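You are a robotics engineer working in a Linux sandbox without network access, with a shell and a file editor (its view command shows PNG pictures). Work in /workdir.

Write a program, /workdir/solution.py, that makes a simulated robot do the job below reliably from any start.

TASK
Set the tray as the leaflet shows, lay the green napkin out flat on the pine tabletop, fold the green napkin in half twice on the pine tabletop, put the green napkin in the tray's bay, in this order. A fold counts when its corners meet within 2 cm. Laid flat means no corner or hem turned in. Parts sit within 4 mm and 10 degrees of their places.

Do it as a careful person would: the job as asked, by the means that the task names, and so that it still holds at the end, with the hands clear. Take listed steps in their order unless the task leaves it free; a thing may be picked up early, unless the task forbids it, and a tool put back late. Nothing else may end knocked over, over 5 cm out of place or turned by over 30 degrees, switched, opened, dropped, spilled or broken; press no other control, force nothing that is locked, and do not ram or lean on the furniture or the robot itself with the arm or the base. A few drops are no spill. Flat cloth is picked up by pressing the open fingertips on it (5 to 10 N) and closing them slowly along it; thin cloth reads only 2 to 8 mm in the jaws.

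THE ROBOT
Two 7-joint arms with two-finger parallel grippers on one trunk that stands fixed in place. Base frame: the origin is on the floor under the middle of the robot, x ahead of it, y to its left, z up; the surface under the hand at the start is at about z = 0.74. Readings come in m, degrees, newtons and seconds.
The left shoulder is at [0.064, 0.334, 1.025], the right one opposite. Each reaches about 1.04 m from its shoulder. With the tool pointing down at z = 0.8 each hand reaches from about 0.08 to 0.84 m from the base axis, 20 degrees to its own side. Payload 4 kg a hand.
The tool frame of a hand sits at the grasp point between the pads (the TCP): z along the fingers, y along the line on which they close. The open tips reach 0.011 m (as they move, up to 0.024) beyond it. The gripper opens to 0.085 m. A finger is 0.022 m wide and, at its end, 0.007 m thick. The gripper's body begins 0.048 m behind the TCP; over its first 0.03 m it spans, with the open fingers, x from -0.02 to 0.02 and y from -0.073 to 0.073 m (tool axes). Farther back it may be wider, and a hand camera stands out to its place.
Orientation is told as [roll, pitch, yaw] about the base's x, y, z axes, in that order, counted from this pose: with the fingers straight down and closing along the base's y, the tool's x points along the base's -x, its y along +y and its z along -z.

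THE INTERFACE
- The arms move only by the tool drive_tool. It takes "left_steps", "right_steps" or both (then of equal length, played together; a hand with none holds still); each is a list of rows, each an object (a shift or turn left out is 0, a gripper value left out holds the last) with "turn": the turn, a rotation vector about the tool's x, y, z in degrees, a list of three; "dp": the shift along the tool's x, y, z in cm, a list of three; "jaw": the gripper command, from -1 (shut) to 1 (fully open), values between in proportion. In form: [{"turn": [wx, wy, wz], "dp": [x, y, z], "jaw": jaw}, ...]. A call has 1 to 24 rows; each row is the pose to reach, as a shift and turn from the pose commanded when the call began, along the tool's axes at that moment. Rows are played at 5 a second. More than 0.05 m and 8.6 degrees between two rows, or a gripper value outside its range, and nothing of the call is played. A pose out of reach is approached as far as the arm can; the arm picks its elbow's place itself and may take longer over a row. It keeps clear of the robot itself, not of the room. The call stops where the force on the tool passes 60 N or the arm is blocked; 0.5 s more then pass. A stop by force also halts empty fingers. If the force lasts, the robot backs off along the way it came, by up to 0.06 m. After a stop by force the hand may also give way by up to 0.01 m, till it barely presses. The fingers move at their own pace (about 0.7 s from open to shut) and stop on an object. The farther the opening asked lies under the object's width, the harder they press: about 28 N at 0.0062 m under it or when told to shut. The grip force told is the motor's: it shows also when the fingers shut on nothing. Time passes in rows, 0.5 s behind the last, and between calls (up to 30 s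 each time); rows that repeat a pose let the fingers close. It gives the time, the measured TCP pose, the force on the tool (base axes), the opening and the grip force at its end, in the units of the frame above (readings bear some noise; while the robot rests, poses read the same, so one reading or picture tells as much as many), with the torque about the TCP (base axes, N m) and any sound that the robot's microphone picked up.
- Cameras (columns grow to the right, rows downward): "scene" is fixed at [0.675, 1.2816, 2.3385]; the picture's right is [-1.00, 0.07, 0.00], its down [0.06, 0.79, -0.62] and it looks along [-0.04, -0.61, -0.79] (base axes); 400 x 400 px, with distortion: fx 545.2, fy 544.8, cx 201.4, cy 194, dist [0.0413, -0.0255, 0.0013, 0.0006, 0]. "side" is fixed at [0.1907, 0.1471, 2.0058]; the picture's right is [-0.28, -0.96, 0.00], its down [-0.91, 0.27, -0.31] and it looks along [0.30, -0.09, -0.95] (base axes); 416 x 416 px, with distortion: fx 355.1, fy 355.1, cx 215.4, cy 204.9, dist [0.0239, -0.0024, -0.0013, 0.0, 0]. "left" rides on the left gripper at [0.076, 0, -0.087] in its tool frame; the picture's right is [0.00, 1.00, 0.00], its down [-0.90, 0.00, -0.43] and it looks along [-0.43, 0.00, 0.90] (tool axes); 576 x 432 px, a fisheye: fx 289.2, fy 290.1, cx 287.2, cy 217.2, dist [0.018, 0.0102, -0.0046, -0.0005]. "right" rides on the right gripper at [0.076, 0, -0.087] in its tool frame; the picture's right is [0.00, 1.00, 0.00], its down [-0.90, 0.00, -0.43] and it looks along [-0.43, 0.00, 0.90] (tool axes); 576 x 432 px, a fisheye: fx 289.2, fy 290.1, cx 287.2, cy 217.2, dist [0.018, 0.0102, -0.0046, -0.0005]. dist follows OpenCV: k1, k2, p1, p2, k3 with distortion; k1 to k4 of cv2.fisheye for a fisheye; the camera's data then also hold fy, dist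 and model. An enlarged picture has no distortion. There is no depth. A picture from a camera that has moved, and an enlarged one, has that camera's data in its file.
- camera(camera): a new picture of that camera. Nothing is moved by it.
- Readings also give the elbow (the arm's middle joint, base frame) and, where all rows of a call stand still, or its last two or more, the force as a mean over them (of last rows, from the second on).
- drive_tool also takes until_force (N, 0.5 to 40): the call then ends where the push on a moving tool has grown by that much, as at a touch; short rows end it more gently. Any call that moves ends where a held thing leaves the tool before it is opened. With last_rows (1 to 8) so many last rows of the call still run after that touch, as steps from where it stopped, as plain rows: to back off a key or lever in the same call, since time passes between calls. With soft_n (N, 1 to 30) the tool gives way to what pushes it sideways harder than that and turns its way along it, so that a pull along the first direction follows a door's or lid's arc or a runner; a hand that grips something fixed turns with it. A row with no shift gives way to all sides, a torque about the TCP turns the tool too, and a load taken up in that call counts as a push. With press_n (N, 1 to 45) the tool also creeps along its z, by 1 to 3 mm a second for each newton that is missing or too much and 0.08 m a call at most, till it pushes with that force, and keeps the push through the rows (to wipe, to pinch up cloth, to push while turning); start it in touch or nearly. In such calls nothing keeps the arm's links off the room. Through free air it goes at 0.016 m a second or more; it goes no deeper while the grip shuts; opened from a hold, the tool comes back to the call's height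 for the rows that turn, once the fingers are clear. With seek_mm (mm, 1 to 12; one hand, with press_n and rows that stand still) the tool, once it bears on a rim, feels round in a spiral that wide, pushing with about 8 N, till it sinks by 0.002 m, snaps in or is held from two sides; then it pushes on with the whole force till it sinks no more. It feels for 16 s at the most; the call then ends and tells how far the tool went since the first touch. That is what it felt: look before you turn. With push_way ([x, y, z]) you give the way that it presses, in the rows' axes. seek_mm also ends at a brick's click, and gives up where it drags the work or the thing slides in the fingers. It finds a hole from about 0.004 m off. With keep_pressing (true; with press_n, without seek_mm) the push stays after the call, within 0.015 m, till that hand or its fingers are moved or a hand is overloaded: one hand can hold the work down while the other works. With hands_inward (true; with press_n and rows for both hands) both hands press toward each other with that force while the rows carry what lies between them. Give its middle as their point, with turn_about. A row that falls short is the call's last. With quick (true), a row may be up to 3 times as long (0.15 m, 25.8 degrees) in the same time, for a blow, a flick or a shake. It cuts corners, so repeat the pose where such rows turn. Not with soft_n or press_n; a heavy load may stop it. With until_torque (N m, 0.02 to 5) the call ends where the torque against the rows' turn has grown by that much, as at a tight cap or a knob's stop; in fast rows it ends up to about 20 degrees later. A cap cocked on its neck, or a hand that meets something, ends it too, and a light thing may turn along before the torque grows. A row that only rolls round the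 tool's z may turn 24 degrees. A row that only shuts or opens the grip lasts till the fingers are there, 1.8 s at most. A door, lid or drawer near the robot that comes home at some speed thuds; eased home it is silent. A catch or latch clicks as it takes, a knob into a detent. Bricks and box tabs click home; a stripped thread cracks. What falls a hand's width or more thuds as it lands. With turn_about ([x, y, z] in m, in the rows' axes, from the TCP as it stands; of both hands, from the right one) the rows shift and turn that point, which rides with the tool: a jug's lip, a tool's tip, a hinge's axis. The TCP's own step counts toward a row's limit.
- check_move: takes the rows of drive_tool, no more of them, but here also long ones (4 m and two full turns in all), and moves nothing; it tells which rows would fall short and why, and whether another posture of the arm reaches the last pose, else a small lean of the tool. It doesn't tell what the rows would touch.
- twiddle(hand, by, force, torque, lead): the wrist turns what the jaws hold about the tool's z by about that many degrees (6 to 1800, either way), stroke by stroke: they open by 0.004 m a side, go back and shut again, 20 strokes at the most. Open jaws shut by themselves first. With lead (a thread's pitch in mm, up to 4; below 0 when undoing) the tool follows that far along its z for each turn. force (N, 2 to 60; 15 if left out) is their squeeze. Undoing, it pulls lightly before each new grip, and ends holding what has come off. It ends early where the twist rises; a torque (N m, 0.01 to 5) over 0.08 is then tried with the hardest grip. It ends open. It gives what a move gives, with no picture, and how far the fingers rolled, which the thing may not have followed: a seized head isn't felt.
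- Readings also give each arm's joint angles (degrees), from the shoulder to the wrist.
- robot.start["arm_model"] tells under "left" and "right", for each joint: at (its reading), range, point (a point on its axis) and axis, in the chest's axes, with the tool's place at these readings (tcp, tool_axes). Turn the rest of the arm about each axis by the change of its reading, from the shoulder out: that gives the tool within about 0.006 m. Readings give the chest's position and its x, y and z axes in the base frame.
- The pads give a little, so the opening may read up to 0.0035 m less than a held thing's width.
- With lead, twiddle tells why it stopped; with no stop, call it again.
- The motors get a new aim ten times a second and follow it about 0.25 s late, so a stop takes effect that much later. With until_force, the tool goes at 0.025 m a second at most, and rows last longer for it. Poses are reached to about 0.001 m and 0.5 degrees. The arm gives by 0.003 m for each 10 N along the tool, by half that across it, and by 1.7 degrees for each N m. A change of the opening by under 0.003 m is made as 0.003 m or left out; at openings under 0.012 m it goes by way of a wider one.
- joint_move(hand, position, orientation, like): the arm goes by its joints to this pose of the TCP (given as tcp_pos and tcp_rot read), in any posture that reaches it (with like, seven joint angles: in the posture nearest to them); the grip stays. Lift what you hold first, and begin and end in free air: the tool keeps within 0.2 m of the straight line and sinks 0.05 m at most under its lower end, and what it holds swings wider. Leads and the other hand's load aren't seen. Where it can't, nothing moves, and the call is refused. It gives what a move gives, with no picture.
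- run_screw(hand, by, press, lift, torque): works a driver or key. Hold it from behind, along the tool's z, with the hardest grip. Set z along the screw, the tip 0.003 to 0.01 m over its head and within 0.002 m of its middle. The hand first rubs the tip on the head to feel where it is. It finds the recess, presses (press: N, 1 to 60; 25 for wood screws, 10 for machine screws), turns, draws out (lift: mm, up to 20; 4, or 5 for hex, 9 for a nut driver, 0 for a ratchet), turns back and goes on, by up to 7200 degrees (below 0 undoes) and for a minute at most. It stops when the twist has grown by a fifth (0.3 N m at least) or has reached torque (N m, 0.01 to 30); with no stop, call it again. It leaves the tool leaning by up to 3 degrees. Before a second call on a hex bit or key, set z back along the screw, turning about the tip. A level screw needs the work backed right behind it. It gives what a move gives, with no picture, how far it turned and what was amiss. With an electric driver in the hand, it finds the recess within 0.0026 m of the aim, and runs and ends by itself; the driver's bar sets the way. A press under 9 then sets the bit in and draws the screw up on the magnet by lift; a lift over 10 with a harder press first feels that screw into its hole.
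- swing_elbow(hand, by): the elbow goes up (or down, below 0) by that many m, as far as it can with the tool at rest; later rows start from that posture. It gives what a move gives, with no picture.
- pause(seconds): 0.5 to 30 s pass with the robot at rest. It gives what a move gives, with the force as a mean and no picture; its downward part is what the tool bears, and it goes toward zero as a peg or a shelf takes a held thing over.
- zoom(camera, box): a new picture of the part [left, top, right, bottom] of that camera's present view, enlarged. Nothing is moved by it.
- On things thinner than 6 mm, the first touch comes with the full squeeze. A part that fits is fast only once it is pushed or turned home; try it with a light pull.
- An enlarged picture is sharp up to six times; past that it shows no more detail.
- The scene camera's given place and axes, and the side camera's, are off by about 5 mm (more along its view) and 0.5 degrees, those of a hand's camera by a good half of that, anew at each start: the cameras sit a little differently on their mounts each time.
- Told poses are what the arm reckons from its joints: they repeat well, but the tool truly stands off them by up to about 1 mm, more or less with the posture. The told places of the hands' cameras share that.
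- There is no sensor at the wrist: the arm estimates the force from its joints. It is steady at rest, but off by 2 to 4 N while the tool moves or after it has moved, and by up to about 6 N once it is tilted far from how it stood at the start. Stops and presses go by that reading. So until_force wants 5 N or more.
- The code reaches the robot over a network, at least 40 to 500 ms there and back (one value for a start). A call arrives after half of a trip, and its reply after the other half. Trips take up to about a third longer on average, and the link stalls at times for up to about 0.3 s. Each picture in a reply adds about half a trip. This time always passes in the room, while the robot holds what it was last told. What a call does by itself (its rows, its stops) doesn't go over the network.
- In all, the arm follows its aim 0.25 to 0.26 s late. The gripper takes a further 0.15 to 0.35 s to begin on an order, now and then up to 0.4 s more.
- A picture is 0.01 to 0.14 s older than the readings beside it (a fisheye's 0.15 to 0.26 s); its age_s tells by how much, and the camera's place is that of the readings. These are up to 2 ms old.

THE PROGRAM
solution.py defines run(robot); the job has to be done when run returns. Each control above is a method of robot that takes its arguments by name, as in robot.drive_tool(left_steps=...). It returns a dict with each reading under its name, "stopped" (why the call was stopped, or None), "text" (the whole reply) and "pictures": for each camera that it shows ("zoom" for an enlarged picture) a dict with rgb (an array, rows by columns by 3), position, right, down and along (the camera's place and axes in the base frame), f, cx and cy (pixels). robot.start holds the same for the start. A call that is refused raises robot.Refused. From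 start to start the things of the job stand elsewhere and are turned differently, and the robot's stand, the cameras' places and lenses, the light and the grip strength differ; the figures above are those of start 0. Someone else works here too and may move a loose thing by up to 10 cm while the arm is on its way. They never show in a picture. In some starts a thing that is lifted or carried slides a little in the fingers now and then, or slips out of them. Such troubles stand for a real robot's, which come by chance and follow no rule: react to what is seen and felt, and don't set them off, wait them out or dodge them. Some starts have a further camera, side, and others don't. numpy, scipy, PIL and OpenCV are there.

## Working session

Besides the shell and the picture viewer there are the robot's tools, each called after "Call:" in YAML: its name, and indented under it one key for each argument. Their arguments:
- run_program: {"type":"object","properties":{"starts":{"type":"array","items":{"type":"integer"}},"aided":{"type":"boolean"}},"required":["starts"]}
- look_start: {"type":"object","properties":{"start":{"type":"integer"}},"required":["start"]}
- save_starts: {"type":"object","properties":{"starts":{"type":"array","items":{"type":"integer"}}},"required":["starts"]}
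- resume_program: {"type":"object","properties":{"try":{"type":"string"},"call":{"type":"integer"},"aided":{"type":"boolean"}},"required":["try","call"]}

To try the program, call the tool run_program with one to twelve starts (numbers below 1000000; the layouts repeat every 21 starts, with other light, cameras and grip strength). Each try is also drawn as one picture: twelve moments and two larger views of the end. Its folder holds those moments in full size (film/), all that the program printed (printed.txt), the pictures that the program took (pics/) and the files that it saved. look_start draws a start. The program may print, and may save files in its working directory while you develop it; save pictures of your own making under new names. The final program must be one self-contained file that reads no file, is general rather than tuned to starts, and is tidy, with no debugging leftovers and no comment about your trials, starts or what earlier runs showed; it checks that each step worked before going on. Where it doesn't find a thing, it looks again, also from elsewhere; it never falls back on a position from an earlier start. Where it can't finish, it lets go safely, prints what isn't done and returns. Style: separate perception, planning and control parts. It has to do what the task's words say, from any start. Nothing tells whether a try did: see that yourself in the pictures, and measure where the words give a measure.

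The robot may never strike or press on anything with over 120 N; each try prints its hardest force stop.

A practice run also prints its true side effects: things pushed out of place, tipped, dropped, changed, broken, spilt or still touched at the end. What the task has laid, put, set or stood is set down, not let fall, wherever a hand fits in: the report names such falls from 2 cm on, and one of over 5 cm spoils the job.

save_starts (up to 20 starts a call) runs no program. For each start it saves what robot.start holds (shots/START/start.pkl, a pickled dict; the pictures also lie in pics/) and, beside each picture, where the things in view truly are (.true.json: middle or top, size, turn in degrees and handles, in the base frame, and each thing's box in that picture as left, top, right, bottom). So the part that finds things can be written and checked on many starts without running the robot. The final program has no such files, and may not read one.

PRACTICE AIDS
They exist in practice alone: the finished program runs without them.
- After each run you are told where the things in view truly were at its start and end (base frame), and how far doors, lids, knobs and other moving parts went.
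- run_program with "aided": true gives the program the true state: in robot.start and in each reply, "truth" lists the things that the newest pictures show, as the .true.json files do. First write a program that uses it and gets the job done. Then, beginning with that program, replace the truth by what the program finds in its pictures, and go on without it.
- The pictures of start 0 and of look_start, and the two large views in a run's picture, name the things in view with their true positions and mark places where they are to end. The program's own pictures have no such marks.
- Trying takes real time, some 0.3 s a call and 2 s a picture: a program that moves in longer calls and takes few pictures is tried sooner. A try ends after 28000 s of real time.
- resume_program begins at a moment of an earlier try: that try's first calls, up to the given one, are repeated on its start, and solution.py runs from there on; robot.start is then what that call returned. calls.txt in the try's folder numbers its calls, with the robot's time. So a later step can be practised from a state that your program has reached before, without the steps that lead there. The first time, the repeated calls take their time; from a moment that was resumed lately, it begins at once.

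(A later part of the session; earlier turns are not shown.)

Call:
run_program:
  starts: [0,2,5,8,11,12,13,16]
  aided: true

```text
start 0: the program ran to its end; ended at 265 s after 169 calls; force stops 0; side effects: none; picture: runs/027_start0/film.png
truly, at the start (base frame, m): copper cup middle [0.554, -0.364, 0.76], turned -65.0 degrees; copper cup middle [0.787, -0.336, 0.76], turned 67.0 degrees; salt shaker middle [0.378, -0.364, 0.769], turned -26.0 degrees; pepper shaker middle [0.375, -0.511, 0.769], turned -60.0 degrees; mini white pumpkin middle [0.466, -0.447, 0.76], turned -93.0 degrees; mini orange pumpkin middle [0.438, -0.367, 0.761], turned -81.0 degrees; thanks card middle [0.695, -0.387, 0.776], turned -85.0 degrees; votive candle middle [0.484, -0.529, 0.774], turned 29.0 degrees; votive candle middle [0.536, -0.444, 0.774], turned 42.0 degrees; green napkin middle [0.523, 0.172, 0.74], its own corners [[0.335, 0.347, 0.741], [0.351, -0.006, 0.741], [0.702, 0.003, 0.741], [0.686, 0.356, 0.741]], 100% lying open; pine tabletop top [0.64, 0.0, 0.74], turned -90.0 degrees; tray's bay top [0.484, -0.17, 0.748], turned -90.0 degrees; card block middle [0.695, -0.387, 0.748], turned -85.0 degrees; guest tray middle [0.545, -0.17, 0.753], turned -90.0 degrees
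truly, at the end (base frame, m): copper cup middle [0.682, -0.095, 0.776], turned -72.0 degrees; copper cup middle [0.682, -0.244, 0.776], turned 68.0 degrees; salt shaker middle [0.624, -0.089, 0.785], turned -26.0 degrees; pepper shaker middle [0.625, -0.25, 0.785], turned -60.0 degrees; mini white pumpkin middle [0.624, -0.142, 0.776], turned -90.0 degrees; mini orange pumpkin middle [0.625, -0.196, 0.777], turned -91.0 degrees; thanks card middle [0.687, -0.17, 0.786], turned -90.0 degrees; votive candle middle [0.682, -0.095, 0.794], turned 28.0 degrees; votive candle middle [0.682, -0.243, 0.794], turned 42.0 degrees; green napkin middle [0.523, 0.172, 0.74], its own corners [[0.335, 0.347, 0.741], [0.351, -0.006, 0.741], [0.702, 0.003, 0.741], [0.686, 0.356, 0.741]], 100% lying open; pine tabletop top [0.64, 0.0, 0.74], turned -90.0 degrees; tray's bay top [0.484, -0.17, 0.748], turned -90.0 degrees; guest tray middle [0.545, -0.17, 0.753], turned -90.0 degrees; tray leaflet middle [0.849, -0.05, 0.873], turned -90.0 degrees; card block middle [0.695, -0.387, 0.748], turned -85.0 degrees

start 2: the program ran to its end; ended at 353 s after 172 calls; force stops 0; side effects: none; picture: runs/027_start2/film.png
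truly, at the start (base frame, m): copper cup middle [0.647, -0.184, 0.76], turned 45.0 degrees; copper cup middle [0.679, -0.368, 0.76], turned 62.0 degrees; salt shaker middle [0.57, -0.277, 0.769], turned -19.0 degrees; pepper shaker middle [0.683, -0.275, 0.769], turned 87.0 degrees; mini white pumpkin middle [0.494, -0.308, 0.76], turned -145.0 degrees; mini orange pumpkin middle [0.513, -0.183, 0.761], turned -105.0 degrees; thanks card middle [0.868, -0.248, 0.776], turned -101.0 degrees; votive candle middle [0.728, -0.221, 0.774], turned -90.0 degrees; votive candle middle [0.491, -0.39, 0.774], turned -114.0 degrees; green napkin middle [0.645, 0.318, 0.74], its own corners [[0.477, 0.512, 0.741], [0.455, 0.16, 0.741], [0.805, 0.132, 0.741], [0.827, 0.484, 0.741]], 100% lying open; pine tabletop top [0.74, 0.15, 0.74], turned -90.0 degrees; tray's bay top [0.584, -0.02, 0.748], turned -90.0 degrees; guest tray middle [0.645, -0.02, 0.753], turned -90.0 degrees
truly, at the end (base frame, m): copper cup middle [0.782, 0.048, 0.776], turned 45.0 degrees; copper cup middle [0.78, -0.1, 0.776], turned 67.0 degrees; salt shaker middle [0.723, 0.071, 0.795], turned -23.0 degrees; pepper shaker middle [0.721, -0.106, 0.785], turned 87.0 degrees; mini white pumpkin middle [0.724, 0.005, 0.776], turned -90.0 degrees; mini orange pumpkin middle [0.724, -0.049, 0.777], turned -88.0 degrees; thanks card middle [0.788, -0.027, 0.791], turned -92.0 degrees; votive candle middle [0.781, -0.099, 0.794], turned -89.0 degrees; votive candle middle [0.782, 0.049, 0.794], turned -53.0 degrees; green napkin middle [0.645, 0.318, 0.74], its own corners [[0.477, 0.512, 0.741], [0.455, 0.16, 0.741], [0.805, 0.132, 0.741], [0.827, 0.484, 0.741]], 100% lying open; pine tabletop top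 [0.74, 0.15, 0.74], turned -90.0 degrees; tray's bay top [0.582, -0.024, 0.748], turned -91.0 degrees; guest tray middle [0.643, -0.025, 0.753], turned -91.0 degrees; tray leaflet middle [0.949, 0.1, 0.873], turned -90.0 degrees; card block middle [0.868, -0.248, 0.748], turned -101.0 degrees

start 5: the program ran to its end; ended at 309 s after 165 calls; force stops 0; side effects: none; picture: runs/027_start5/film.png
truly, at the start (base frame, m): copper cup middle [0.712, -0.355, 0.76], turned -81.0 degrees; copper cup middle [0.793, -0.422, 0.76], turned 95.0 degrees; salt shaker middle [0.677, -0.426, 0.769], turned -126.0 degrees; pepper shaker middle [0.543, -0.457, 0.769], turned -40.0 degrees; mini white pumpkin middle [0.515, -0.229, 0.76], turned 24.0 degrees; mini orange pumpkin middle [0.641, -0.226, 0.761], turned -86.0 degrees; thanks card middle [0.873, -0.305, 0.776], turned -56.0 degrees; votive candle middle [0.582, -0.39, 0.774], turned -141.0 degrees; votive candle middle [0.726, -0.225, 0.774], turned -30.0 degrees; green napkin middle [0.58, 0.285, 0.739], its own corners [[0.398, 0.392, 0.675], [0.472, 0.062, 0.741], [0.802, 0.182, 0.741], [0.676, 0.512, 0.741]], 100% lying open; pine tabletop top [0.74, 0.1, 0.74], turned -90.0 degrees; tray's bay top [0.584, -0.07, 0.748], turned -90.0 degrees; guest tray middle [0.645, -0.07, 0.753], turned -90.0 degrees
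truly, at the end (base frame, m): copper cup middle [0.782, 0.004, 0.776], turned -82.0 degrees; copper cup middle [0.783, -0.144, 0.776], turned 95.0 degrees; salt shaker middle [0.724, 0.011, 0.785], turned -126.0 degrees; pepper shaker middle [0.725, -0.151, 0.785], turned -30.0 degrees; mini white pumpkin middle [0.725, -0.043, 0.776], turned -89.0 degrees; mini orange pumpkin middle [0.725, -0.097, 0.777], turned -90.0 degrees; thanks card middle [0.787, -0.07, 0.786], turned -90.0 degrees; votive candle middle [0.783, 0.004, 0.794], turned -140.0 degrees; votive candle middle [0.783, -0.144, 0.794], turned -29.0 degrees; green napkin middle [0.58, 0.285, 0.739], its own corners [[0.398, 0.392, 0.675], [0.472, 0.062, 0.741], [0.802, 0.182, 0.741], [0.676, 0.512, 0.741]], 100% lying open; pine tabletop top [0.74, 0.1, 0.74], turned -90.0 degrees; tray's bay top [0.584, -0.07, 0.748], turned -90.0 degrees; guest tray middle [0.645, -0.07, 0.753], turned -90.0 degrees; tray leaflet middle [0.949, 0.05, 0.873], turned -90.0 degrees; card block middle [0.873, -0.305, 0.748], turned -56.0 degrees

start 8: the program ran to its end; ended at 332 s after 163 calls; force stops 0; side effects: none; picture: runs/027_start8/film.png
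truly, at the start (base frame, m): copper cup middle [0.456, -0.463, 0.76], turned 3.0 degrees; copper cup middle [0.443, -0.585, 0.76], turned 118.0 degrees; salt shaker middle [0.392, -0.513, 0.769], turned -170.0 degrees; pepper shaker middle [0.395, -0.378, 0.769], turned 76.0 degrees; mini white pumpkin middle [0.674, -0.585, 0.76], turned -112.0 degrees; mini orange pumpkin middle [0.477, -0.396, 0.761], turned -92.0 degrees; thanks card middle [0.758, -0.47, 0.776], turned -112.0 degrees; votive candle middle [0.84, -0.532, 0.774], turned 131.0 degrees; votive candle middle [0.58, -0.418, 0.774], turned -136.0 degrees; green napkin middle [0.551, 0.112, 0.74], its own corners [[0.465, 0.354, 0.741], [0.347, 0.034, 0.695], [0.631, -0.104, 0.763], [0.778, 0.198, 0.741]], 100% lying open; pine tabletop top [0.69, -0.05, 0.74], turned -90.0 degrees; tray's bay top [0.534, -0.22, 0.748], turned -90.0 degrees; guest tray middle [0.595, -0.22, 0.753], turned -90.0 degrees; card block middle [0.758, -0.47, 0.748], turned -112.0 degrees
truly, at the end (base frame, m): copper cup middle [0.498, -0.581, 0.76], turned 44.0 degrees; copper cup middle [0.735, -0.152, 0.776], turned 117.0 degrees; salt shaker middle [0.676, -0.145, 0.785], turned -170.0 degrees; pepper shaker middle [0.673, -0.306, 0.785], turned 76.0 degrees; mini white pumpkin middle [0.673, -0.572, 0.76], turned -85.0 degrees; mini orange pumpkin middle [0.675, -0.249, 0.777], turned -90.0 degrees; thanks card middle [0.739, -0.227, 0.786], turned -91.0 degrees; votive candle middle [0.732, -0.3, 0.79], turned 131.0 degrees; votive candle middle [0.735, -0.151, 0.794], turned -136.0 degrees; green napkin middle [0.551, 0.112, 0.74], its own corners [[0.465, 0.354, 0.741], [0.347, 0.034, 0.695], [0.631, -0.109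, 0.759], [0.778, 0.198, 0.741]], 100% lying open; pine tabletop top [0.69, -0.05, 0.74], turned -90.0 degrees; tray's bay top [0.534, -0.223, 0.748], turned -91.0 degrees; guest tray middle [0.595, -0.224, 0.753], turned -91.0 degrees; tray leaflet middle [0.893, -0.151, 0.873], turned -90.0 degrees; card block middle [0.759, -0.469, 0.748], turned -112.0 degrees

start 11: the program ran to its end; ended at 160 s after 87 calls; force stops 0; side effects: none; picture: runs/027_start11/film.png
truly, at the start (base frame, m): copper cup middle [0.535, -0.531, 0.76], turned -39.0 degrees; copper cup middle [0.641, -0.357, 0.76], turned -1.0 degrees; salt shaker middle [0.421, -0.343, 0.769], turned -52.0 degrees; pepper shaker middle [0.401, -0.451, 0.769], turned -128.0 degrees; mini white pumpkin middle [0.751, -0.452, 0.76], turned 46.0 degrees; mini orange pumpkin middle [0.506, -0.343, 0.761], turned -93.0 degrees; thanks card middle [0.841, -0.331, 0.776], turned -127.0 degrees; votive candle middle [0.58, -0.35, 0.774], turned -103.0 degrees; votive candle middle [0.644, -0.45, 0.774], turned 24.0 degrees; green napkin middle [0.579, 0.16, 0.74], its own corners [[0.396, 0.34, 0.741], [0.402, -0.013, 0.741], [0.752, -0.014, 0.741], [0.748, 0.338, 0.741]], 100% lying open; pine tabletop top [0.69, 0.0, 0.74], turned -90.0 degrees; tray's bay top [0.534, -0.17, 0.748], turned -90.0 degrees; guest tray middle [0.595, -0.17, 0.753], turned -90.0 degrees; tray leaflet middle [0.899, -0.05, 0.873], turned -90.0 degrees
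truly, at the end (base frame, m): copper cup middle [0.732, -0.097, 0.776], turned -42.0 degrees; copper cup middle [0.731, -0.245, 0.776], turned -2.0 degrees; salt shaker middle [0.421, -0.343, 0.769], turned -52.0 degrees; pepper shaker middle [0.401, -0.451, 0.769], turned -128.0 degrees; mini white pumpkin middle [0.751, -0.452, 0.76], turned 46.0 degrees; mini orange pumpkin middle [0.506, -0.343, 0.761], turned -93.0 degrees; thanks card middle [0.841, -0.331, 0.776], turned -127.0 degrees; votive candle middle [0.733, -0.097, 0.794], turned -102.0 degrees; votive candle middle [0.732, -0.245, 0.794], turned 24.0 degrees; green napkin middle [0.579, 0.16, 0.74], its own corners [[0.396, 0.34, 0.741], [0.402, -0.013, 0.741], [0.752, -0.014, 0.741], [0.748, 0.338, 0.741]], 100% lying open; pine tabletop top [0.69, 0.0, 0.74], turned -90.0 degrees; tray's bay top [0.532, -0.171, 0.748], turned -90.0 degrees; card block middle [0.841, -0.331, 0.748], turned -127.0 degrees; guest tray middle [0.593, -0.171, 0.753], turned -90.0 degrees; tray leaflet middle [0.899, -0.05, 0.873], turned -90.0 degrees

start 12: the program ran to its end; ended at 310 s after 169 calls; force stops 0; side effects: none; picture: runs/027_start12/film.png
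truly, at the start (base frame, m): copper cup middle [0.52, -0.454, 0.76], turned -143.0 degrees; copper cup middle [0.72, -0.371, 0.76], turned -10.0 degrees; salt shaker middle [0.535, -0.534, 0.769], turned 126.0 degrees; pepper shaker middle [0.333, -0.546, 0.769], turned -28.0 degrees; mini white pumpkin middle [0.335, -0.467, 0.76], turned 98.0 degrees; mini orange pumpkin middle [0.428, -0.431, 0.761], turned -106.0 degrees; thanks card middle [0.657, -0.466, 0.776], turned -91.0 degrees; votive candle middle [0.443, -0.577, 0.774], turned 81.0 degrees; votive candle middle [0.351, -0.399, 0.774], turned 75.0 degrees; green napkin middle [0.473, 0.18, 0.74], its own corners [[0.313, 0.381, 0.741], [0.277, 0.029, 0.741], [0.625, -0.012, 0.741], [0.661, 0.339, 0.741]], 100% lying open; pine tabletop top [0.59, -0.05, 0.74], turned -90.0 degrees; tray's bay top [0.434, -0.22, 0.748], turned -90.0 degrees; card block middle [0.657, -0.466, 0.748], turned -91.0 degrees; guest tray middle [0.495, -0.22, 0.753], turned -90.0 degrees
truly, at the end (base frame, m): copper cup middle [0.635, -0.15, 0.776], turned -144.0 degrees; copper cup middle [0.633, -0.298, 0.776], turned -12.0 degrees; salt shaker middle [0.576, -0.144, 0.785], turned 126.0 degrees; pepper shaker middle [0.575, -0.304, 0.785], turned -28.0 degrees; mini white pumpkin middle [0.576, -0.194, 0.776], turned -91.0 degrees; mini orange pumpkin middle [0.576, -0.248, 0.777], turned -91.0 degrees; thanks card middle [0.638, -0.224, 0.786], turned -90.0 degrees; votive candle middle [0.632, -0.298, 0.794], turned 81.0 degrees; votive candle middle [0.635, -0.15, 0.794], turned 74.0 degrees; green napkin middle [0.473, 0.18, 0.74], its own corners [[0.313, 0.381, 0.741], [0.277, 0.029, 0.741], [0.625, -0.012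, 0.741], [0.661, 0.339, 0.741]], 100% lying open; pine tabletop top [0.59, -0.05, 0.74], turned -90.0 degrees; tray's bay top [0.435, -0.222, 0.748], turned -91.0 degrees; guest tray middle [0.496, -0.223, 0.753], turned -91.0 degrees; tray leaflet middle [0.799, -0.1, 0.873], turned -90.0 degrees; card block middle [0.657, -0.466, 0.748], turned -91.0 degrees

start 13: the program ran to its end; ended at 146 s after 85 calls; force stops 0; side effects: none; picture: runs/027_start13/film.png
truly, at the start (base frame, m): copper cup middle [0.784, -0.321, 0.76], turned -102.0 degrees; copper cup middle [0.621, -0.323, 0.76], turned -176.0 degrees; salt shaker middle [0.567, -0.222, 0.769], turned -25.0 degrees; pepper shaker middle [0.4, -0.276, 0.769], turned -156.0 degrees; mini white pumpkin middle [0.394, -0.371, 0.76], turned 72.0 degrees; mini orange pumpkin middle [0.468, -0.265, 0.761], turned -83.0 degrees; thanks card middle [0.784, -0.198, 0.776], turned -126.0 degrees; votive candle middle [0.537, -0.283, 0.774], turned -179.0 degrees; votive candle middle [0.698, -0.379, 0.774], turned -86.0 degrees; green napkin middle [0.503, 0.274, 0.74], its own corners [[0.378, 0.499, 0.741], [0.296, 0.158, 0.717], [0.621, 0.059, 0.741], [0.715, 0.399, 0.741]], 100% lying open; pine tabletop top [0.64, 0.1, 0.74], turned -90.0 degrees; tray's bay top [0.484, -0.07, 0.748], turned -90.0 degrees; guest tray middle [0.545, -0.07, 0.753], turned -90.0 degrees; card block middle [0.784, -0.198, 0.748], turned -126.0 degrees
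truly, at the end (base frame, m): copper cup middle [0.683, -0.145, 0.776], turned -102.0 degrees; copper cup middle [0.683, 0.003, 0.776], turned -176.0 degrees; salt shaker middle [0.567, -0.222, 0.769], turned -25.0 degrees; pepper shaker middle [0.4, -0.276, 0.769], turned -156.0 degrees; mini white pumpkin middle [0.394, -0.371, 0.76], turned 72.0 degrees; mini orange pumpkin middle [0.468, -0.265, 0.761], turned -83.0 degrees; thanks card middle [0.784, -0.198, 0.776], turned -126.0 degrees; votive candle middle [0.683, 0.003, 0.794], turned -179.0 degrees; votive candle middle [0.683, -0.145, 0.794], turned -86.0 degrees; green napkin middle [0.503, 0.274, 0.74], its own corners [[0.378, 0.499, 0.741], [0.296, 0.158, 0.717], [0.621, 0.059, 0.741], [0.715, 0.399, 0.741]], 100% lying open; pine tabletop top [0.64, 0.1, 0.74], turned -90.0 degrees; tray's bay top [0.484, -0.07, 0.748], turned -90.0 degrees; card block middle [0.784, -0.198, 0.748], turned -126.0 degrees; guest tray middle [0.545, -0.07, 0.753], turned -90.0 degrees; tray leaflet middle [0.844, 0.126, 0.873], turned -91.0 degrees

start 16: the program ran to its end; ended at 313 s after 167 calls; force stops 0; side effects: none; picture: runs/027_start16/film.png
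truly, at the start (base frame, m): copper cup middle [0.711, -0.301, 0.76], turned -128.0 degrees; copper cup middle [0.346, -0.412, 0.76], turned -74.0 degrees; salt shaker middle [0.569, -0.274, 0.769], turned 119.0 degrees; pepper shaker middle [0.33, -0.316, 0.769], turned 64.0 degrees; mini white pumpkin middle [0.612, -0.423, 0.76], turned -25.0 degrees; mini orange pumpkin middle [0.409, -0.23, 0.761], turned -112.0 degrees; thanks card middle [0.646, -0.284, 0.776], turned -90.0 degrees; votive candle middle [0.466, -0.306, 0.774], turned 120.0 degrees; votive candle middle [0.453, -0.43, 0.774], turned 77.0 degrees; green napkin middle [0.483, 0.231, 0.741], its own corners [[0.341, 0.444, 0.741], [0.275, 0.097, 0.741], [0.617, 0.045, 0.77], [0.684, 0.372, 0.741]], 100% lying open; pine tabletop top [0.59, 0.1, 0.74], turned -90.0 degrees; tray's bay top [0.434, -0.07, 0.748], turned -90.0 degrees; card block middle [0.646, -0.284, 0.748], turned -90.0 degrees; guest tray middle [0.495, -0.07, 0.753], turned -90.0 degrees; tray leaflet middle [0.799, 0.05, 0.873], turned -90.0 degrees
truly, at the end (base frame, m): copper cup middle [0.633, -0.143, 0.776], turned -128.0 degrees; copper cup middle [0.633, 0.005, 0.776], turned -73.0 degrees; salt shaker middle [0.575, 0.011, 0.785], turned 119.0 degrees; pepper shaker middle [0.574, -0.151, 0.785], turned 65.0 degrees; mini white pumpkin middle [0.575, -0.042, 0.776], turned -90.0 degrees; mini orange pumpkin middle [0.576, -0.097, 0.777], turned -91.0 degrees; thanks card middle [0.637, -0.069, 0.786], turned -90.0 degrees; votive candle middle [0.633, -0.143, 0.794], turned 119.0 degrees; votive candle middle [0.633, 0.005, 0.794], turned 78.0 degrees; green napkin middle [0.483, 0.231, 0.741], its own corners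 [[0.341, 0.444, 0.741], [0.275, 0.097, 0.741], [0.617, 0.045, 0.77], [0.684, 0.372, 0.741]], 100% lying open; pine tabletop top [0.59, 0.1, 0.74], turned -90.0 degrees; tray's bay top [0.434, -0.07, 0.748], turned -90.0 degrees; guest tray middle [0.495, -0.07, 0.753], turned -90.0 degrees; tray leaflet middle [0.799, 0.05, 0.873], turned -90.0 degrees; card block middle [0.646, -0.284, 0.748], turned -90.0 degrees
```

```bash
cd /workdir; for d in $(ls -d runs/027_* | sort -V); do cat $d/log.txt | cut -c1-300; done
```

```text
0 leaf [300, 130] 0
MOVED 1 coppcup [74, -58, 0] 0
MOVED 2 coppcup [3, -3, 0] 0
coppcup (50, 0, 0) 0.8 e [-0.5, 0.0, -0.3] gap 0.046 ([1, 0, 1], 0) ([1, 0, 1], 0) z [0.2, 0.0, -0.1] 0.2  -> ([1, 0, 0], 19.0, 0)
coppcup (0, -10, 0) 1.0 e [-0.0, 0.6, -0.4] gap 0.0456 ([-1, -1, -1], 0) ([0, -1, -1], 0) z [-0.5, -0.3, 1.0] 2.1  -> ([-1, 0, 0], 158.0, 0)
votican (0, -10, 0) 0.6 e [0.3, 0.3, -0.2] gap 0.0356 ([-1, -1, -1], 0) ([-1, -1, 0], 1) z [0.2, -0.2, 0.0] 1.1  -> ([-1, 1, 0], 118.0, 0)
votican (0, 0, 0) 0.1 e [0.0, -0.2, -0.3] gap 0.0356 ([0, 0, -1], 0) ([-1, -1, 0], 0) z [-0.2, -0.1, -0.3] 0.9  -> ([-1, 1, 0], 132.0, 0)
thancar (5.0, -10, -5.0) 0.2 e [-0.0, -0.3, -0.4] gap 0.058 ([0, -1, 4], 1) ([0, 0, 4], 1) z [0.1, -0.1, 0.2] 1.3  -> ([0, 0, 0], 0.0, 0)
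whitpum (0, 0, 3.0) 1.9 e [0.2, -0.2, 0.4] gap 0.0392 ([0, -1, -1], 0) ([-1, -1, 0], 0) z [0.1, 0.3, 0.5] 1.0  -> ([0, 1, 0], 0.0, 0)
oranpum (-30, 0, -9.0) 2.1 e [0.3, 0.1, -0.5] gap 0.0368 ([0, -1, -1], 1) ([-1, 0, 0], 1) z [1.1, -0.3, -0.2] 0.4  -> ([1, 1, 0], -1.0, 0)
saltsha (0, 0, 0) 0.5 e [0.4, -0.2, 0.4] gap 0.0312 ([0, 0, -2], 0) ([-1, -1, -1], 0) z [0.3, -0.4, -0.2] 1.7  -> ([0, 0, 0], 64.0, 0)
peppsha (50, 0, 0) 0.5 e [0.1, -0.1, -0.4] gap 0.0316 ([0, 1, -1], 0) ([0, 0, -1], 0) z [-0.2, 0.4, -0.0] 1.5  -> ([1, 1, 0], 30.0, 0)
2 leaf [300, 130] 0
coppcup (30, -28, 0) 3.0 e [0.5, 0.1, -0.7] gap 0.0445 ([-1, 0, 0], 0) ([-1, 1, 1], 0) z [-0.3, 0.3, 14.7] 2.7 ('seek', [-3.8, -7.8, 14.6], '', '') -> ([-2, -7, 0], 134.0, 0)
  stop 50 aim coppcup stopped in row 2 (right hand): it sank and bears again, or is held from two sides; the commanded pose is now t
coppcup (0, -20, 0) 1.8 e [0.7, 0.0, -0.1] gap 0.046 ([-3, 0, 1], 0) ([-2, 0, 0], 1) z [-0.4, -0.2, 10.2] 2.4 ('seek', [-0.7, -5.0, 0.2], 'stopped in row 2 (right hand): it sank and bears again, or is held from two sides; the commanded pose is now the measured one', '') -> ([-3, -6, 0], 157.0, 0)
  stop 67 aim votican stopped in row 2 (right hand): it sank and bears again, or is held from two sides; the commanded pose is now t
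votican (-40, -28, 60) 3.1 e [0.1, 0.1, 0.1] gap 0.0361 ([0, 0, -1], 0) ([0, 0, -1], 0) z [0.5, -0.9, 36.5] 0.7 ('seek', [0.2, -2.5, 1.1], 'stopped in row 2 (right hand): it sank and bears again, or is held from two sides; the commanded pose is now the measured one', '') -> ([-1, -5, 0], 37.0, 0)
  stop 84 aim votican stopped in row 2 (right hand): it sank and bears again, or is held from two sides; the commanded pose is now t
votican (10, -20, 0) 1.6 e [0.2, -0.2, 0.0] gap 0.0357 ([0, 0, -1], 0) ([0, 1, -4], 0) z [0.4, -0.0, 39.7] 1.6 ('seek', [0.2, -3.3, 4.0], 'stopped in row 2 (right hand): it sank and bears again, or is held from two sides; the commanded pose is now the measured one', '') -> ([-2, -6, 0], 1.0, 0)
thancar (-11.0, -28, 11.0) 1.6 e [-0.3, 0.1, -0.2] gap 0.0581 ([0, 0, 2], 1) ([0, 0, 3], 1) z [-0.0, -0.2, 10.4] 1.2 ('seek', [2.6, -3.8, 7.8], '', ' z of: [170.0, -240.0]\nthe right tool went since the first touch: [0.0023, -0.0037, -0.0021]\nchest position: [-0.0, -0.0, 1.0247]\nchest axes: [[1.0,
whitpum (-40, -10, 55.0) 4.1 e [-0.1, -0.2, -0.3] gap 0.0391 ([0, 0, -1], 0) ([0, 1, 0], 0) z [0.2, -1.8, 0.2] 1.5  -> ([-1, -3, 0], 0.0, 0)
oranpum (-10, -10, 15.0) 3.3 e [0.1, -0.1, -0.2] gap 0.0384 ([0, 1, 0], 0) ([-1, 0, 0], 1) z [0.2, -1.7, 0.1] 2.2  -> ([-1, -2, 0], 2.0, 0)
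saltsha (40, -20, 0) 1.4 e [0.5, 0.4, 0.2] gap 0.0312 ([-1, 0, -20], 1) ([-1, 1, -20], 0) z [2.0, 0.4, 29.4] 2.1 ('seek', [-1.6, 10.0, 30.0], '', '') -> ([-2, 10, 10], 67.0, 0)
  stop 167 aim peppsha stopped in row 2 (right hand): it sank and bears again, or is held from two sides; the commanded pose is now t
peppsha (50, -10, 0) 0.6 e [0.0, 0.2, 0.2] gap 0.0315 ([0, 1, -1], 0) ([1, 1, -1], 0) z [0.3, -0.6, 10.1] 1.9 ('seek', [-3.9, -3.9, 0.1], 'stopped in row 2 (right hand): it sank and bears again, or is held from two sides; the commanded pose is now the measured one', '') -> ([-4, -5, 0], 177.0, 0)
5 leaf [300, 130] 0
coppcup (20, -20, 0) 2.5 e [0.4, 0.1, 0.2] gap 0.0448 ([-1, -1, -1], 0) ([-1, 0, 0], 0) z [-0.1, 0.1, 0.6] 0.6  -> ([-1, 0, 0], 8.0, 0)
coppcup (0, -20, 0) 1.7 e [0.1, -0.8, -0.3] gap 0.0456 ([-2, 0, 1], 0) ([-1, 0, 1], 0) z [0.5, -0.1, -0.0] -0.5  -> ([0, 0, 0], -174.0, 0)
votican (20, -20, 0) 2.4 e [0.0, -0.7, -1.1] gap 0.0359 ([1, 0, 0], 0) ([0, 0, 0], 0) z [-0.1, -0.4, -0.6] 0.1  -> ([0, 0, 0], -50.0, 0)
votican (0, -20, 0) 1.5 e [0.4, 0.6, -0.1] gap 0.0355 ([0, -1, -1], 1) ([0, 0, 0], 1) z [0.8, 0.7, 0.2] 0.6  -> ([0, 0, 0], 61.0, 0)
thancar (34.0, -28, -34.0) 2.1 e [0.3, 0.1, -0.3] gap 0.058 ([-2, 1, 3], 1) ([-2, -1, 4], 1) z [0.4, -0.5, -0.3] 0.6  -> ([0, 0, 0], 0.0, 0)
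whitpum (110, -10, -114.0) 3.9 e [-0.7, 0.3, -0.8] gap 0.038 ([0, 1, 0], 0) ([1, 0, 1], 0) z [0.8, -0.3, -0.4] 1.1  -> ([0, 0, 0], 1.0, 0)
oranpum (50, -10, -4.0) 3.3 e [0.1, -0.2, -1.0] gap 0.0391 ([0, 0, 0], 0) ([0, 0, 0], 0) z [0.4, 0.2, -0.5] 0.3  -> ([0, 0, 0], 0.0, 0)
saltsha (0, -20, 0) 1.1 e [-0.1, -0.6, -0.2] gap 0.0315 ([1, 0, -1], 0) ([0, -1, -1], 0) z [0.1, -0.6, 0.4] 0.2  -> ([-1, 0, 0], -36.0, 0)
peppsha (-10, -10, 10) 0.7 e [-0.6, 0.0, -0.2] gap 0.0312 ([0, 0, -1], 0) ([0, 0, -1], 0) z [0.5, 0.0, -0.2] -0.5  -> ([0, 0, 0], 60.0, 0)
8 leaf [300, 130] 0
coppcup (0, -10, 0) 0.8 e [0.2, 0.2, -0.0] gap 0.046 ([0, 0, 0], 0) ([0, 0, 1], 0) z [0.2, -0.6, 0.4] 1.4  -> ([0, -1, 0], -152.0, 0)
  stop 44 pre coppcup stopped in row 5 (right hand): the held thing left the tool; the commanded pose is now the measured one
LOST coppcup ([42, 118, -105], 180) ([42, 118, -105], 180) 0.0349
[([0.498, -0.581, 0.76], 180), ([0.733, -0.147, 0.776], 0)]
votican (0, -10, 0) 0.7 e [0.0, -0.5, -0.2] gap 0.0357 ([0, 0, -1], 0) ([0, 0, -1], 0) z [0.6, -0.3, 0.5] 0.9  -> ([1, 0, 0], -46.0, 0)
votican (0, -28, 0) 1.3 e [0.6, 0.5, -0.3] gap 0.0357 ([0, 0, -1], 0) ([0, 0, 0], 0) z [0.1, -0.2, -3.6] 2.0  -> ([0, 0, -4], -138.0, 0)
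thancar (-22.0, -10, 22.0) 0.4 e [-0.0, -0.3, -0.2] gap 0.058 ([-1, -1, 3], 1) ([0, 0, -3], 0) z [0.1, -0.1, 6.7] 3.0 ('seek', [0.9, -7.3, 6.4], '', '.0, -210.0]\nthe right tool went since the first touch: [0.0004, -0.0072, -0.0001]\nchest position: [-0.0002, 0.0001, 1.025]\nchest axes: [[1.0, 0.0, 
  stop 108 held whitpum stopped in row 4 (right hand): the held thing left the tool; the commanded pose is now the measured one
LOST whitpum ([0, -1, 0], 0) ([19, 74, -106], 0) 0.0132
[([0.673, -0.572, 0.76], 0)]
oranpum (0, 0, 2.0) 1.9 e [0.1, -1.0, -0.5] gap 0.038 ([0, 0, -1], 0) ([-1, 0, -1], 1) z [0.9, -2.0, 0.4] 1.8  -> ([1, -2, 0], 0.0, 0)
  stop 141 aim saltsha stopped in row 2 (right hand): it sank and bears again, or is held from two sides; the commanded pose is now t
saltsha (0, 0, 0) 0.0 e [0.1, 0.0, 0.2] gap 0.0313 ([0, 0, -1], 0) ([-1, 0, -1], 0) z [0.1, -0.2, 10.1] 1.7 ('seek', [1.6, -5.7, 0.3], 'stopped in row 2 (right hand): it sank and bears again, or is held from two sides; the commanded pose is now the measured one', '') -> ([2, -6, 0], -80.0, 0)
  stop 158 aim peppsha stopped in row 2 (right hand): it sank and bears again, or is held from two sides; the commanded pose is now t
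peppsha (50, 0, 0) 0.5 e [-1.0, 0.0, -0.1] gap 0.0313 ([0, 0, -1], 0) ([0, -1, -1], 0) z [0.3, -1.1, 10.1] 1.7 ('seek', [-2.1, -4.9, 0.2], 'stopped in row 2 (right hand): it sank and bears again, or is held from two sides; the commanded pose is now the measured one', '') -> ([-1, -5, 0], 166.0, 0)
11 leaf [300, 130] 0
  stop 33 aim coppcup stopped in row 2 (right hand): it sank and bears again, or is held from two sides; the commanded pose is now t
coppcup (0, -10, 0) 0.9 e [0.3, 0.0, 0.1] gap 0.0452 ([-1, 0, 0], 0) ([0, 0, 0], 0) z [0.4, -0.2, 8.0] 0.8 ('seek', [-2.8, -2.9, 1.2], 'stopped in row 2 (right hand): it sank and bears again, or is held from two sides; the commanded pose is now the measured one', '') -> ([-1, -2, 0], 49.0, 0)
  stop 50 aim coppcup stopped in row 2 (right hand): it sank and bears again, or is held from two sides; the commanded pose is now t
coppcup (0, -10, 0) 0.8 e [0.1, 0.3, -0.2] gap 0.046 ([1, 0, 0], 0) ([0, 0, 1], 0) z [0.4, -0.4, 9.6] 0.8 ('seek', [-1.7, -2.0, 0.1], 'stopped in row 2 (right hand): it sank and bears again, or is held from two sides; the commanded pose is now the measured one', '') -> ([-2, -2, 0], 90.0, 0)
MOVED 0 votican [-39, -48, 0] 0
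votican (0, -10, 0) 0.9 e [0.3, -0.3, -0.4] gap 0.0356 ([0, 0, -1], 0) ([1, 0, -1], 0) z [-0.7, -0.4, -0.4] 1.8  -> ([0, -1, 0], -12.0, 0)
votican (0, -10, 0) 0.6 e [0.1, 0.0, -0.2] gap 0.0356 ([0, 0, -1], 0) ([1, 0, -1], 0) z [-0.8, -0.7, 0.2] 2.8  -> ([-1, -1, 0], 114.0, 0)
no plan thancar
Traceback (most recent call last):
  File "solution.py", line 530, in run
    try: main(Spy(robot))
         ~~~~^^^^^^^^^^^^
  File "solution.py", line 507, in main
    q = holding_pose(part, g.heading, g.pitch)
                           ^^^^^^^^^
AttributeError: 'NoneType' object has no attribute 'heading'

12 leaf [300, 130] 0
coppcup (-50, 0, 0) 0.5 e [0.1, 0.2, -0.2] gap 0.0459 ([0, -1, 0], 0) ([1, -1, 0], 1) z [-0.1, 0.3, 0.0] -0.1  -> ([1, 0, 0], -53.0, 0)
coppcup (-60, 0, 0) 1.0 e [-0.1, -0.4, -0.2] gap 0.0453 ([1, -1, 1], 0) ([0, 0, 2], 0) z [0.2, 0.3, -1.0] -0.1  -> ([1, 0, 0], 79.0, 0)
votican (0, 0, 0) 0.3 e [-0.2, 0.2, -0.1] gap 0.0357 ([1, 0, -1], 0) ([0, -1, -1], 0) z [0.4, -0.1, 0.0] 1.3  -> ([1, 1, 0], 165.0, 0)
votican (0, 0, 0) 0.1 e [-0.5, 0.2, -0.1] gap 0.0357 ([0, -1, -1], 0) ([0, 0, -1], 0) z [0.3, 0.1, 0.1] 1.6  -> ([-1, 1, 0], 171.0, 0)
thancar (-1.0, -10, 1.0) 0.2 e [-0.0, -0.2, 0.3] gap 0.0579 ([-1, 0, 3], 1) ([-1, 0, 3], 1) z [0.2, 0.3, 9.2] 0.9 ('seek', [1.4, -7.1, 0.2], '', '.0, -230.0]\nthe right tool went since the first touch: [0.001, -0.0072, -0.0003]\nchest position: [-0.0003, 0.0002, 1.0247]\nchest axes: [[1.0, 0.0, 0.00
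whitpum (-150, 0, 172.0) 3.0 e [0.4, 0.0, -0.0] gap 0.0384 ([0, 0, 0], 0) ([1, 1, 0], 0) z [1.0, -1.6, 0.1] -0.5  -> ([1, -1, 0], -1.0, 0)
oranpum (-60, 0, 16.0) 2.1 e [-0.5, 0.5, -0.0] gap 0.0372 ([0, -1, -1], 1) ([0, 0, -1], 1) z [1.0, -1.2, 0.2] 2.1  -> ([1, -1, 0], -1.0, 0)
  stop 147 aim saltsha stopped in row 2 (right hand): it sank and bears again, or is held from two sides; the commanded pose is now t
saltsha (0, 0, 0) 0.4 e [-0.1, 0.5, 0.1] gap 0.0315 ([0, 0, -2], 0) ([0, 0, -2], 1) z [0.3, 0.0, 10.7] 0.4 ('seek', [1.4, -4.7, 0.4], 'stopped in row 2 (right hand): it sank and bears again, or is held from two sides; the commanded pose is now the measured one', '') -> ([1, -5, 0], -144.0, 0)
  stop 164 aim peppsha stopped in row 2 (right hand): it sank and bears again, or is held from two sides; the commanded pose is now t
peppsha (50, 0, 0) 0.5 e [-0.5, -0.1, 0.3] gap 0.0312 ([0, 0, -2], 0) ([0, 1, -2], 1) z [-0.1, 0.4, 10.3] 0.2 ('seek', [-0.5, -3.6, 0.3], 'stopped in row 2 (right hand): it sank and bears again, or is held from two sides; the commanded pose is now the measured one', '') -> ([0, -3, 0], 62.0, 0)
13 leaf [300, 130] 0
coppcup (0, -10, 0) 0.9 e [0.8, -0.1, -0.5] gap 0.046 ([0, 0, 1], 0) ([1, 0, 1], 0) z [-0.5, 0.0, -0.4] 1.2  -> ([0, -1, 0], -86.0, 0)
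coppcup (0, -10, 0) 1.0 e [-0.1, 0.2, -0.8] gap 0.0448 ([0, 1, 1], 0) ([0, 0, 1], 0) z [0.1, -0.1, -0.6] 2.1  -> ([0, -1, 0], -12.0, 0)
votican (10, -10, 0) 0.9 e [-0.4, -0.1, 0.0] gap 0.0357 ([0, 1, -1], 0) ([0, 0, -1], 1) z [-0.2, 0.2, 0.3] 2.5  -> ([0, -1, 0], -89.0, 0)
votican (0, 0, 0) 0.3 e [0.5, 0.3, -0.3] gap 0.0357 ([-1, 1, -1], 0) ([-1, 0, -1], 0) z [0.7, 0.1, 0.0] 0.3  -> ([0, -1, 0], 4.0, 0)
no plan thancar
Traceback (most recent call last):
  File "solution.py", line 530, in run
    try: main(Spy(robot))
         ~~~~^^^^^^^^^^^^
  File "solution.py", line 507, in main
    q = holding_pose(part, g.heading, g.pitch)
                           ^^^^^^^^^
AttributeError: 'NoneType' object has no attribute 'heading'

16 leaf [300, 130] 0
  stop 33 aim coppcup stopped in row 2 (right hand): it sank and bears again, or is held from two sides; the commanded pose is now t
coppcup (-50, 0, 0) 1.0 e [-0.4, 0.9, 0.0] gap 0.0456 ([1, -1, 0], 0) ([-1, -1, 1], 0) z [0.2, -0.1, 8.3] 2.0 ('seek', [-0.4, 0.0, 0.3], 'stopped in row 2 (right hand): it sank and bears again, or is held from two sides; the commanded pose is now the measured one', '') -> ([0, 1, 0], 17.0, 0)
coppcup (-30, 0, 0) 0.4 e [-0.3, -0.3, 0.2] gap 0.0456 ([-1, 0, 0], 0) ([-1, -1, 0], 0) z [-0.2, -0.7, 0.6] -0.1  -> ([0, 1, 0], -38.0, 0)
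votican (0, 0, 0) 0.6 e [-0.1, 0.3, 0.4] gap 0.0356 ([1, 0, -2], 0) ([0, -1, -1], 1) z [0.1, -0.2, 1.0] 3.0  -> ([0, 1, 0], 168.0, 0)
votican (0, 0, 0) 0.1 e [-0.7, -0.6, -0.7] gap 0.0356 ([-1, -1, 0], 0) ([-1, -1, 1], 0) z [0.5, -0.1, -0.9] 0.8  -> ([0, 1, 0], -151.0, 0)
  stop 98 aim thancar stopped in row 2 (right hand): it sank and bears again, or is held from two sides; the commanded pose is now t
thancar (0.0, -10, 0.0) 0.2 e [0.5, 0.4, -0.1] gap 0.058 ([-1, 0, 3], 1) ([-1, -1, 3], 1) z [-0.2, 0.2, 10.6] 0.1 ('seek', [0.5, -0.5, 0.3], 'stopped in row 2 (right hand): it sank and bears again, or is held from two sides; the commanded pose is now the measured one', '1, 1.0249]\nchest axes: [[1.0
whitpum (60, 0, -65.0) 2.2 e [-0.3, -0.3, -0.8] gap 0.038 ([1, 1, -1], 0) ([0, -1, -1], 0) z [0.8, 0.2, 0.1] 1.9  -> ([0, 1, 0], 0.0, 0)
oranpum (-60, 0, 22.0) 2.1 e [0.0, -0.7, 0.2] gap 0.0368 ([0, -1, -1], 0) ([1, -1, -1], 0) z [0.3, -0.9, 0.7] 2.5  -> ([1, 0, 0], -1.0, 0)
saltsha (0, 0, 0) 0.4 e [-0.5, 0.0, -0.2] gap 0.0312 ([1, -1, -1], 0) ([0, 0, -1], 0) z [0.2, -0.9, 0.2] 1.5  -> ([0, 0, 0], -151.0, 0)
peppsha (0, 10, 0) 0.8 e [-0.1, -0.1, -0.3] gap 0.0312 ([0, -1, -1], 0) ([-1, -1, 0], 1) z [0.0, -0.5, -0.4] 1.3  -> ([-1, 0, 0], 155.0, 0)
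```

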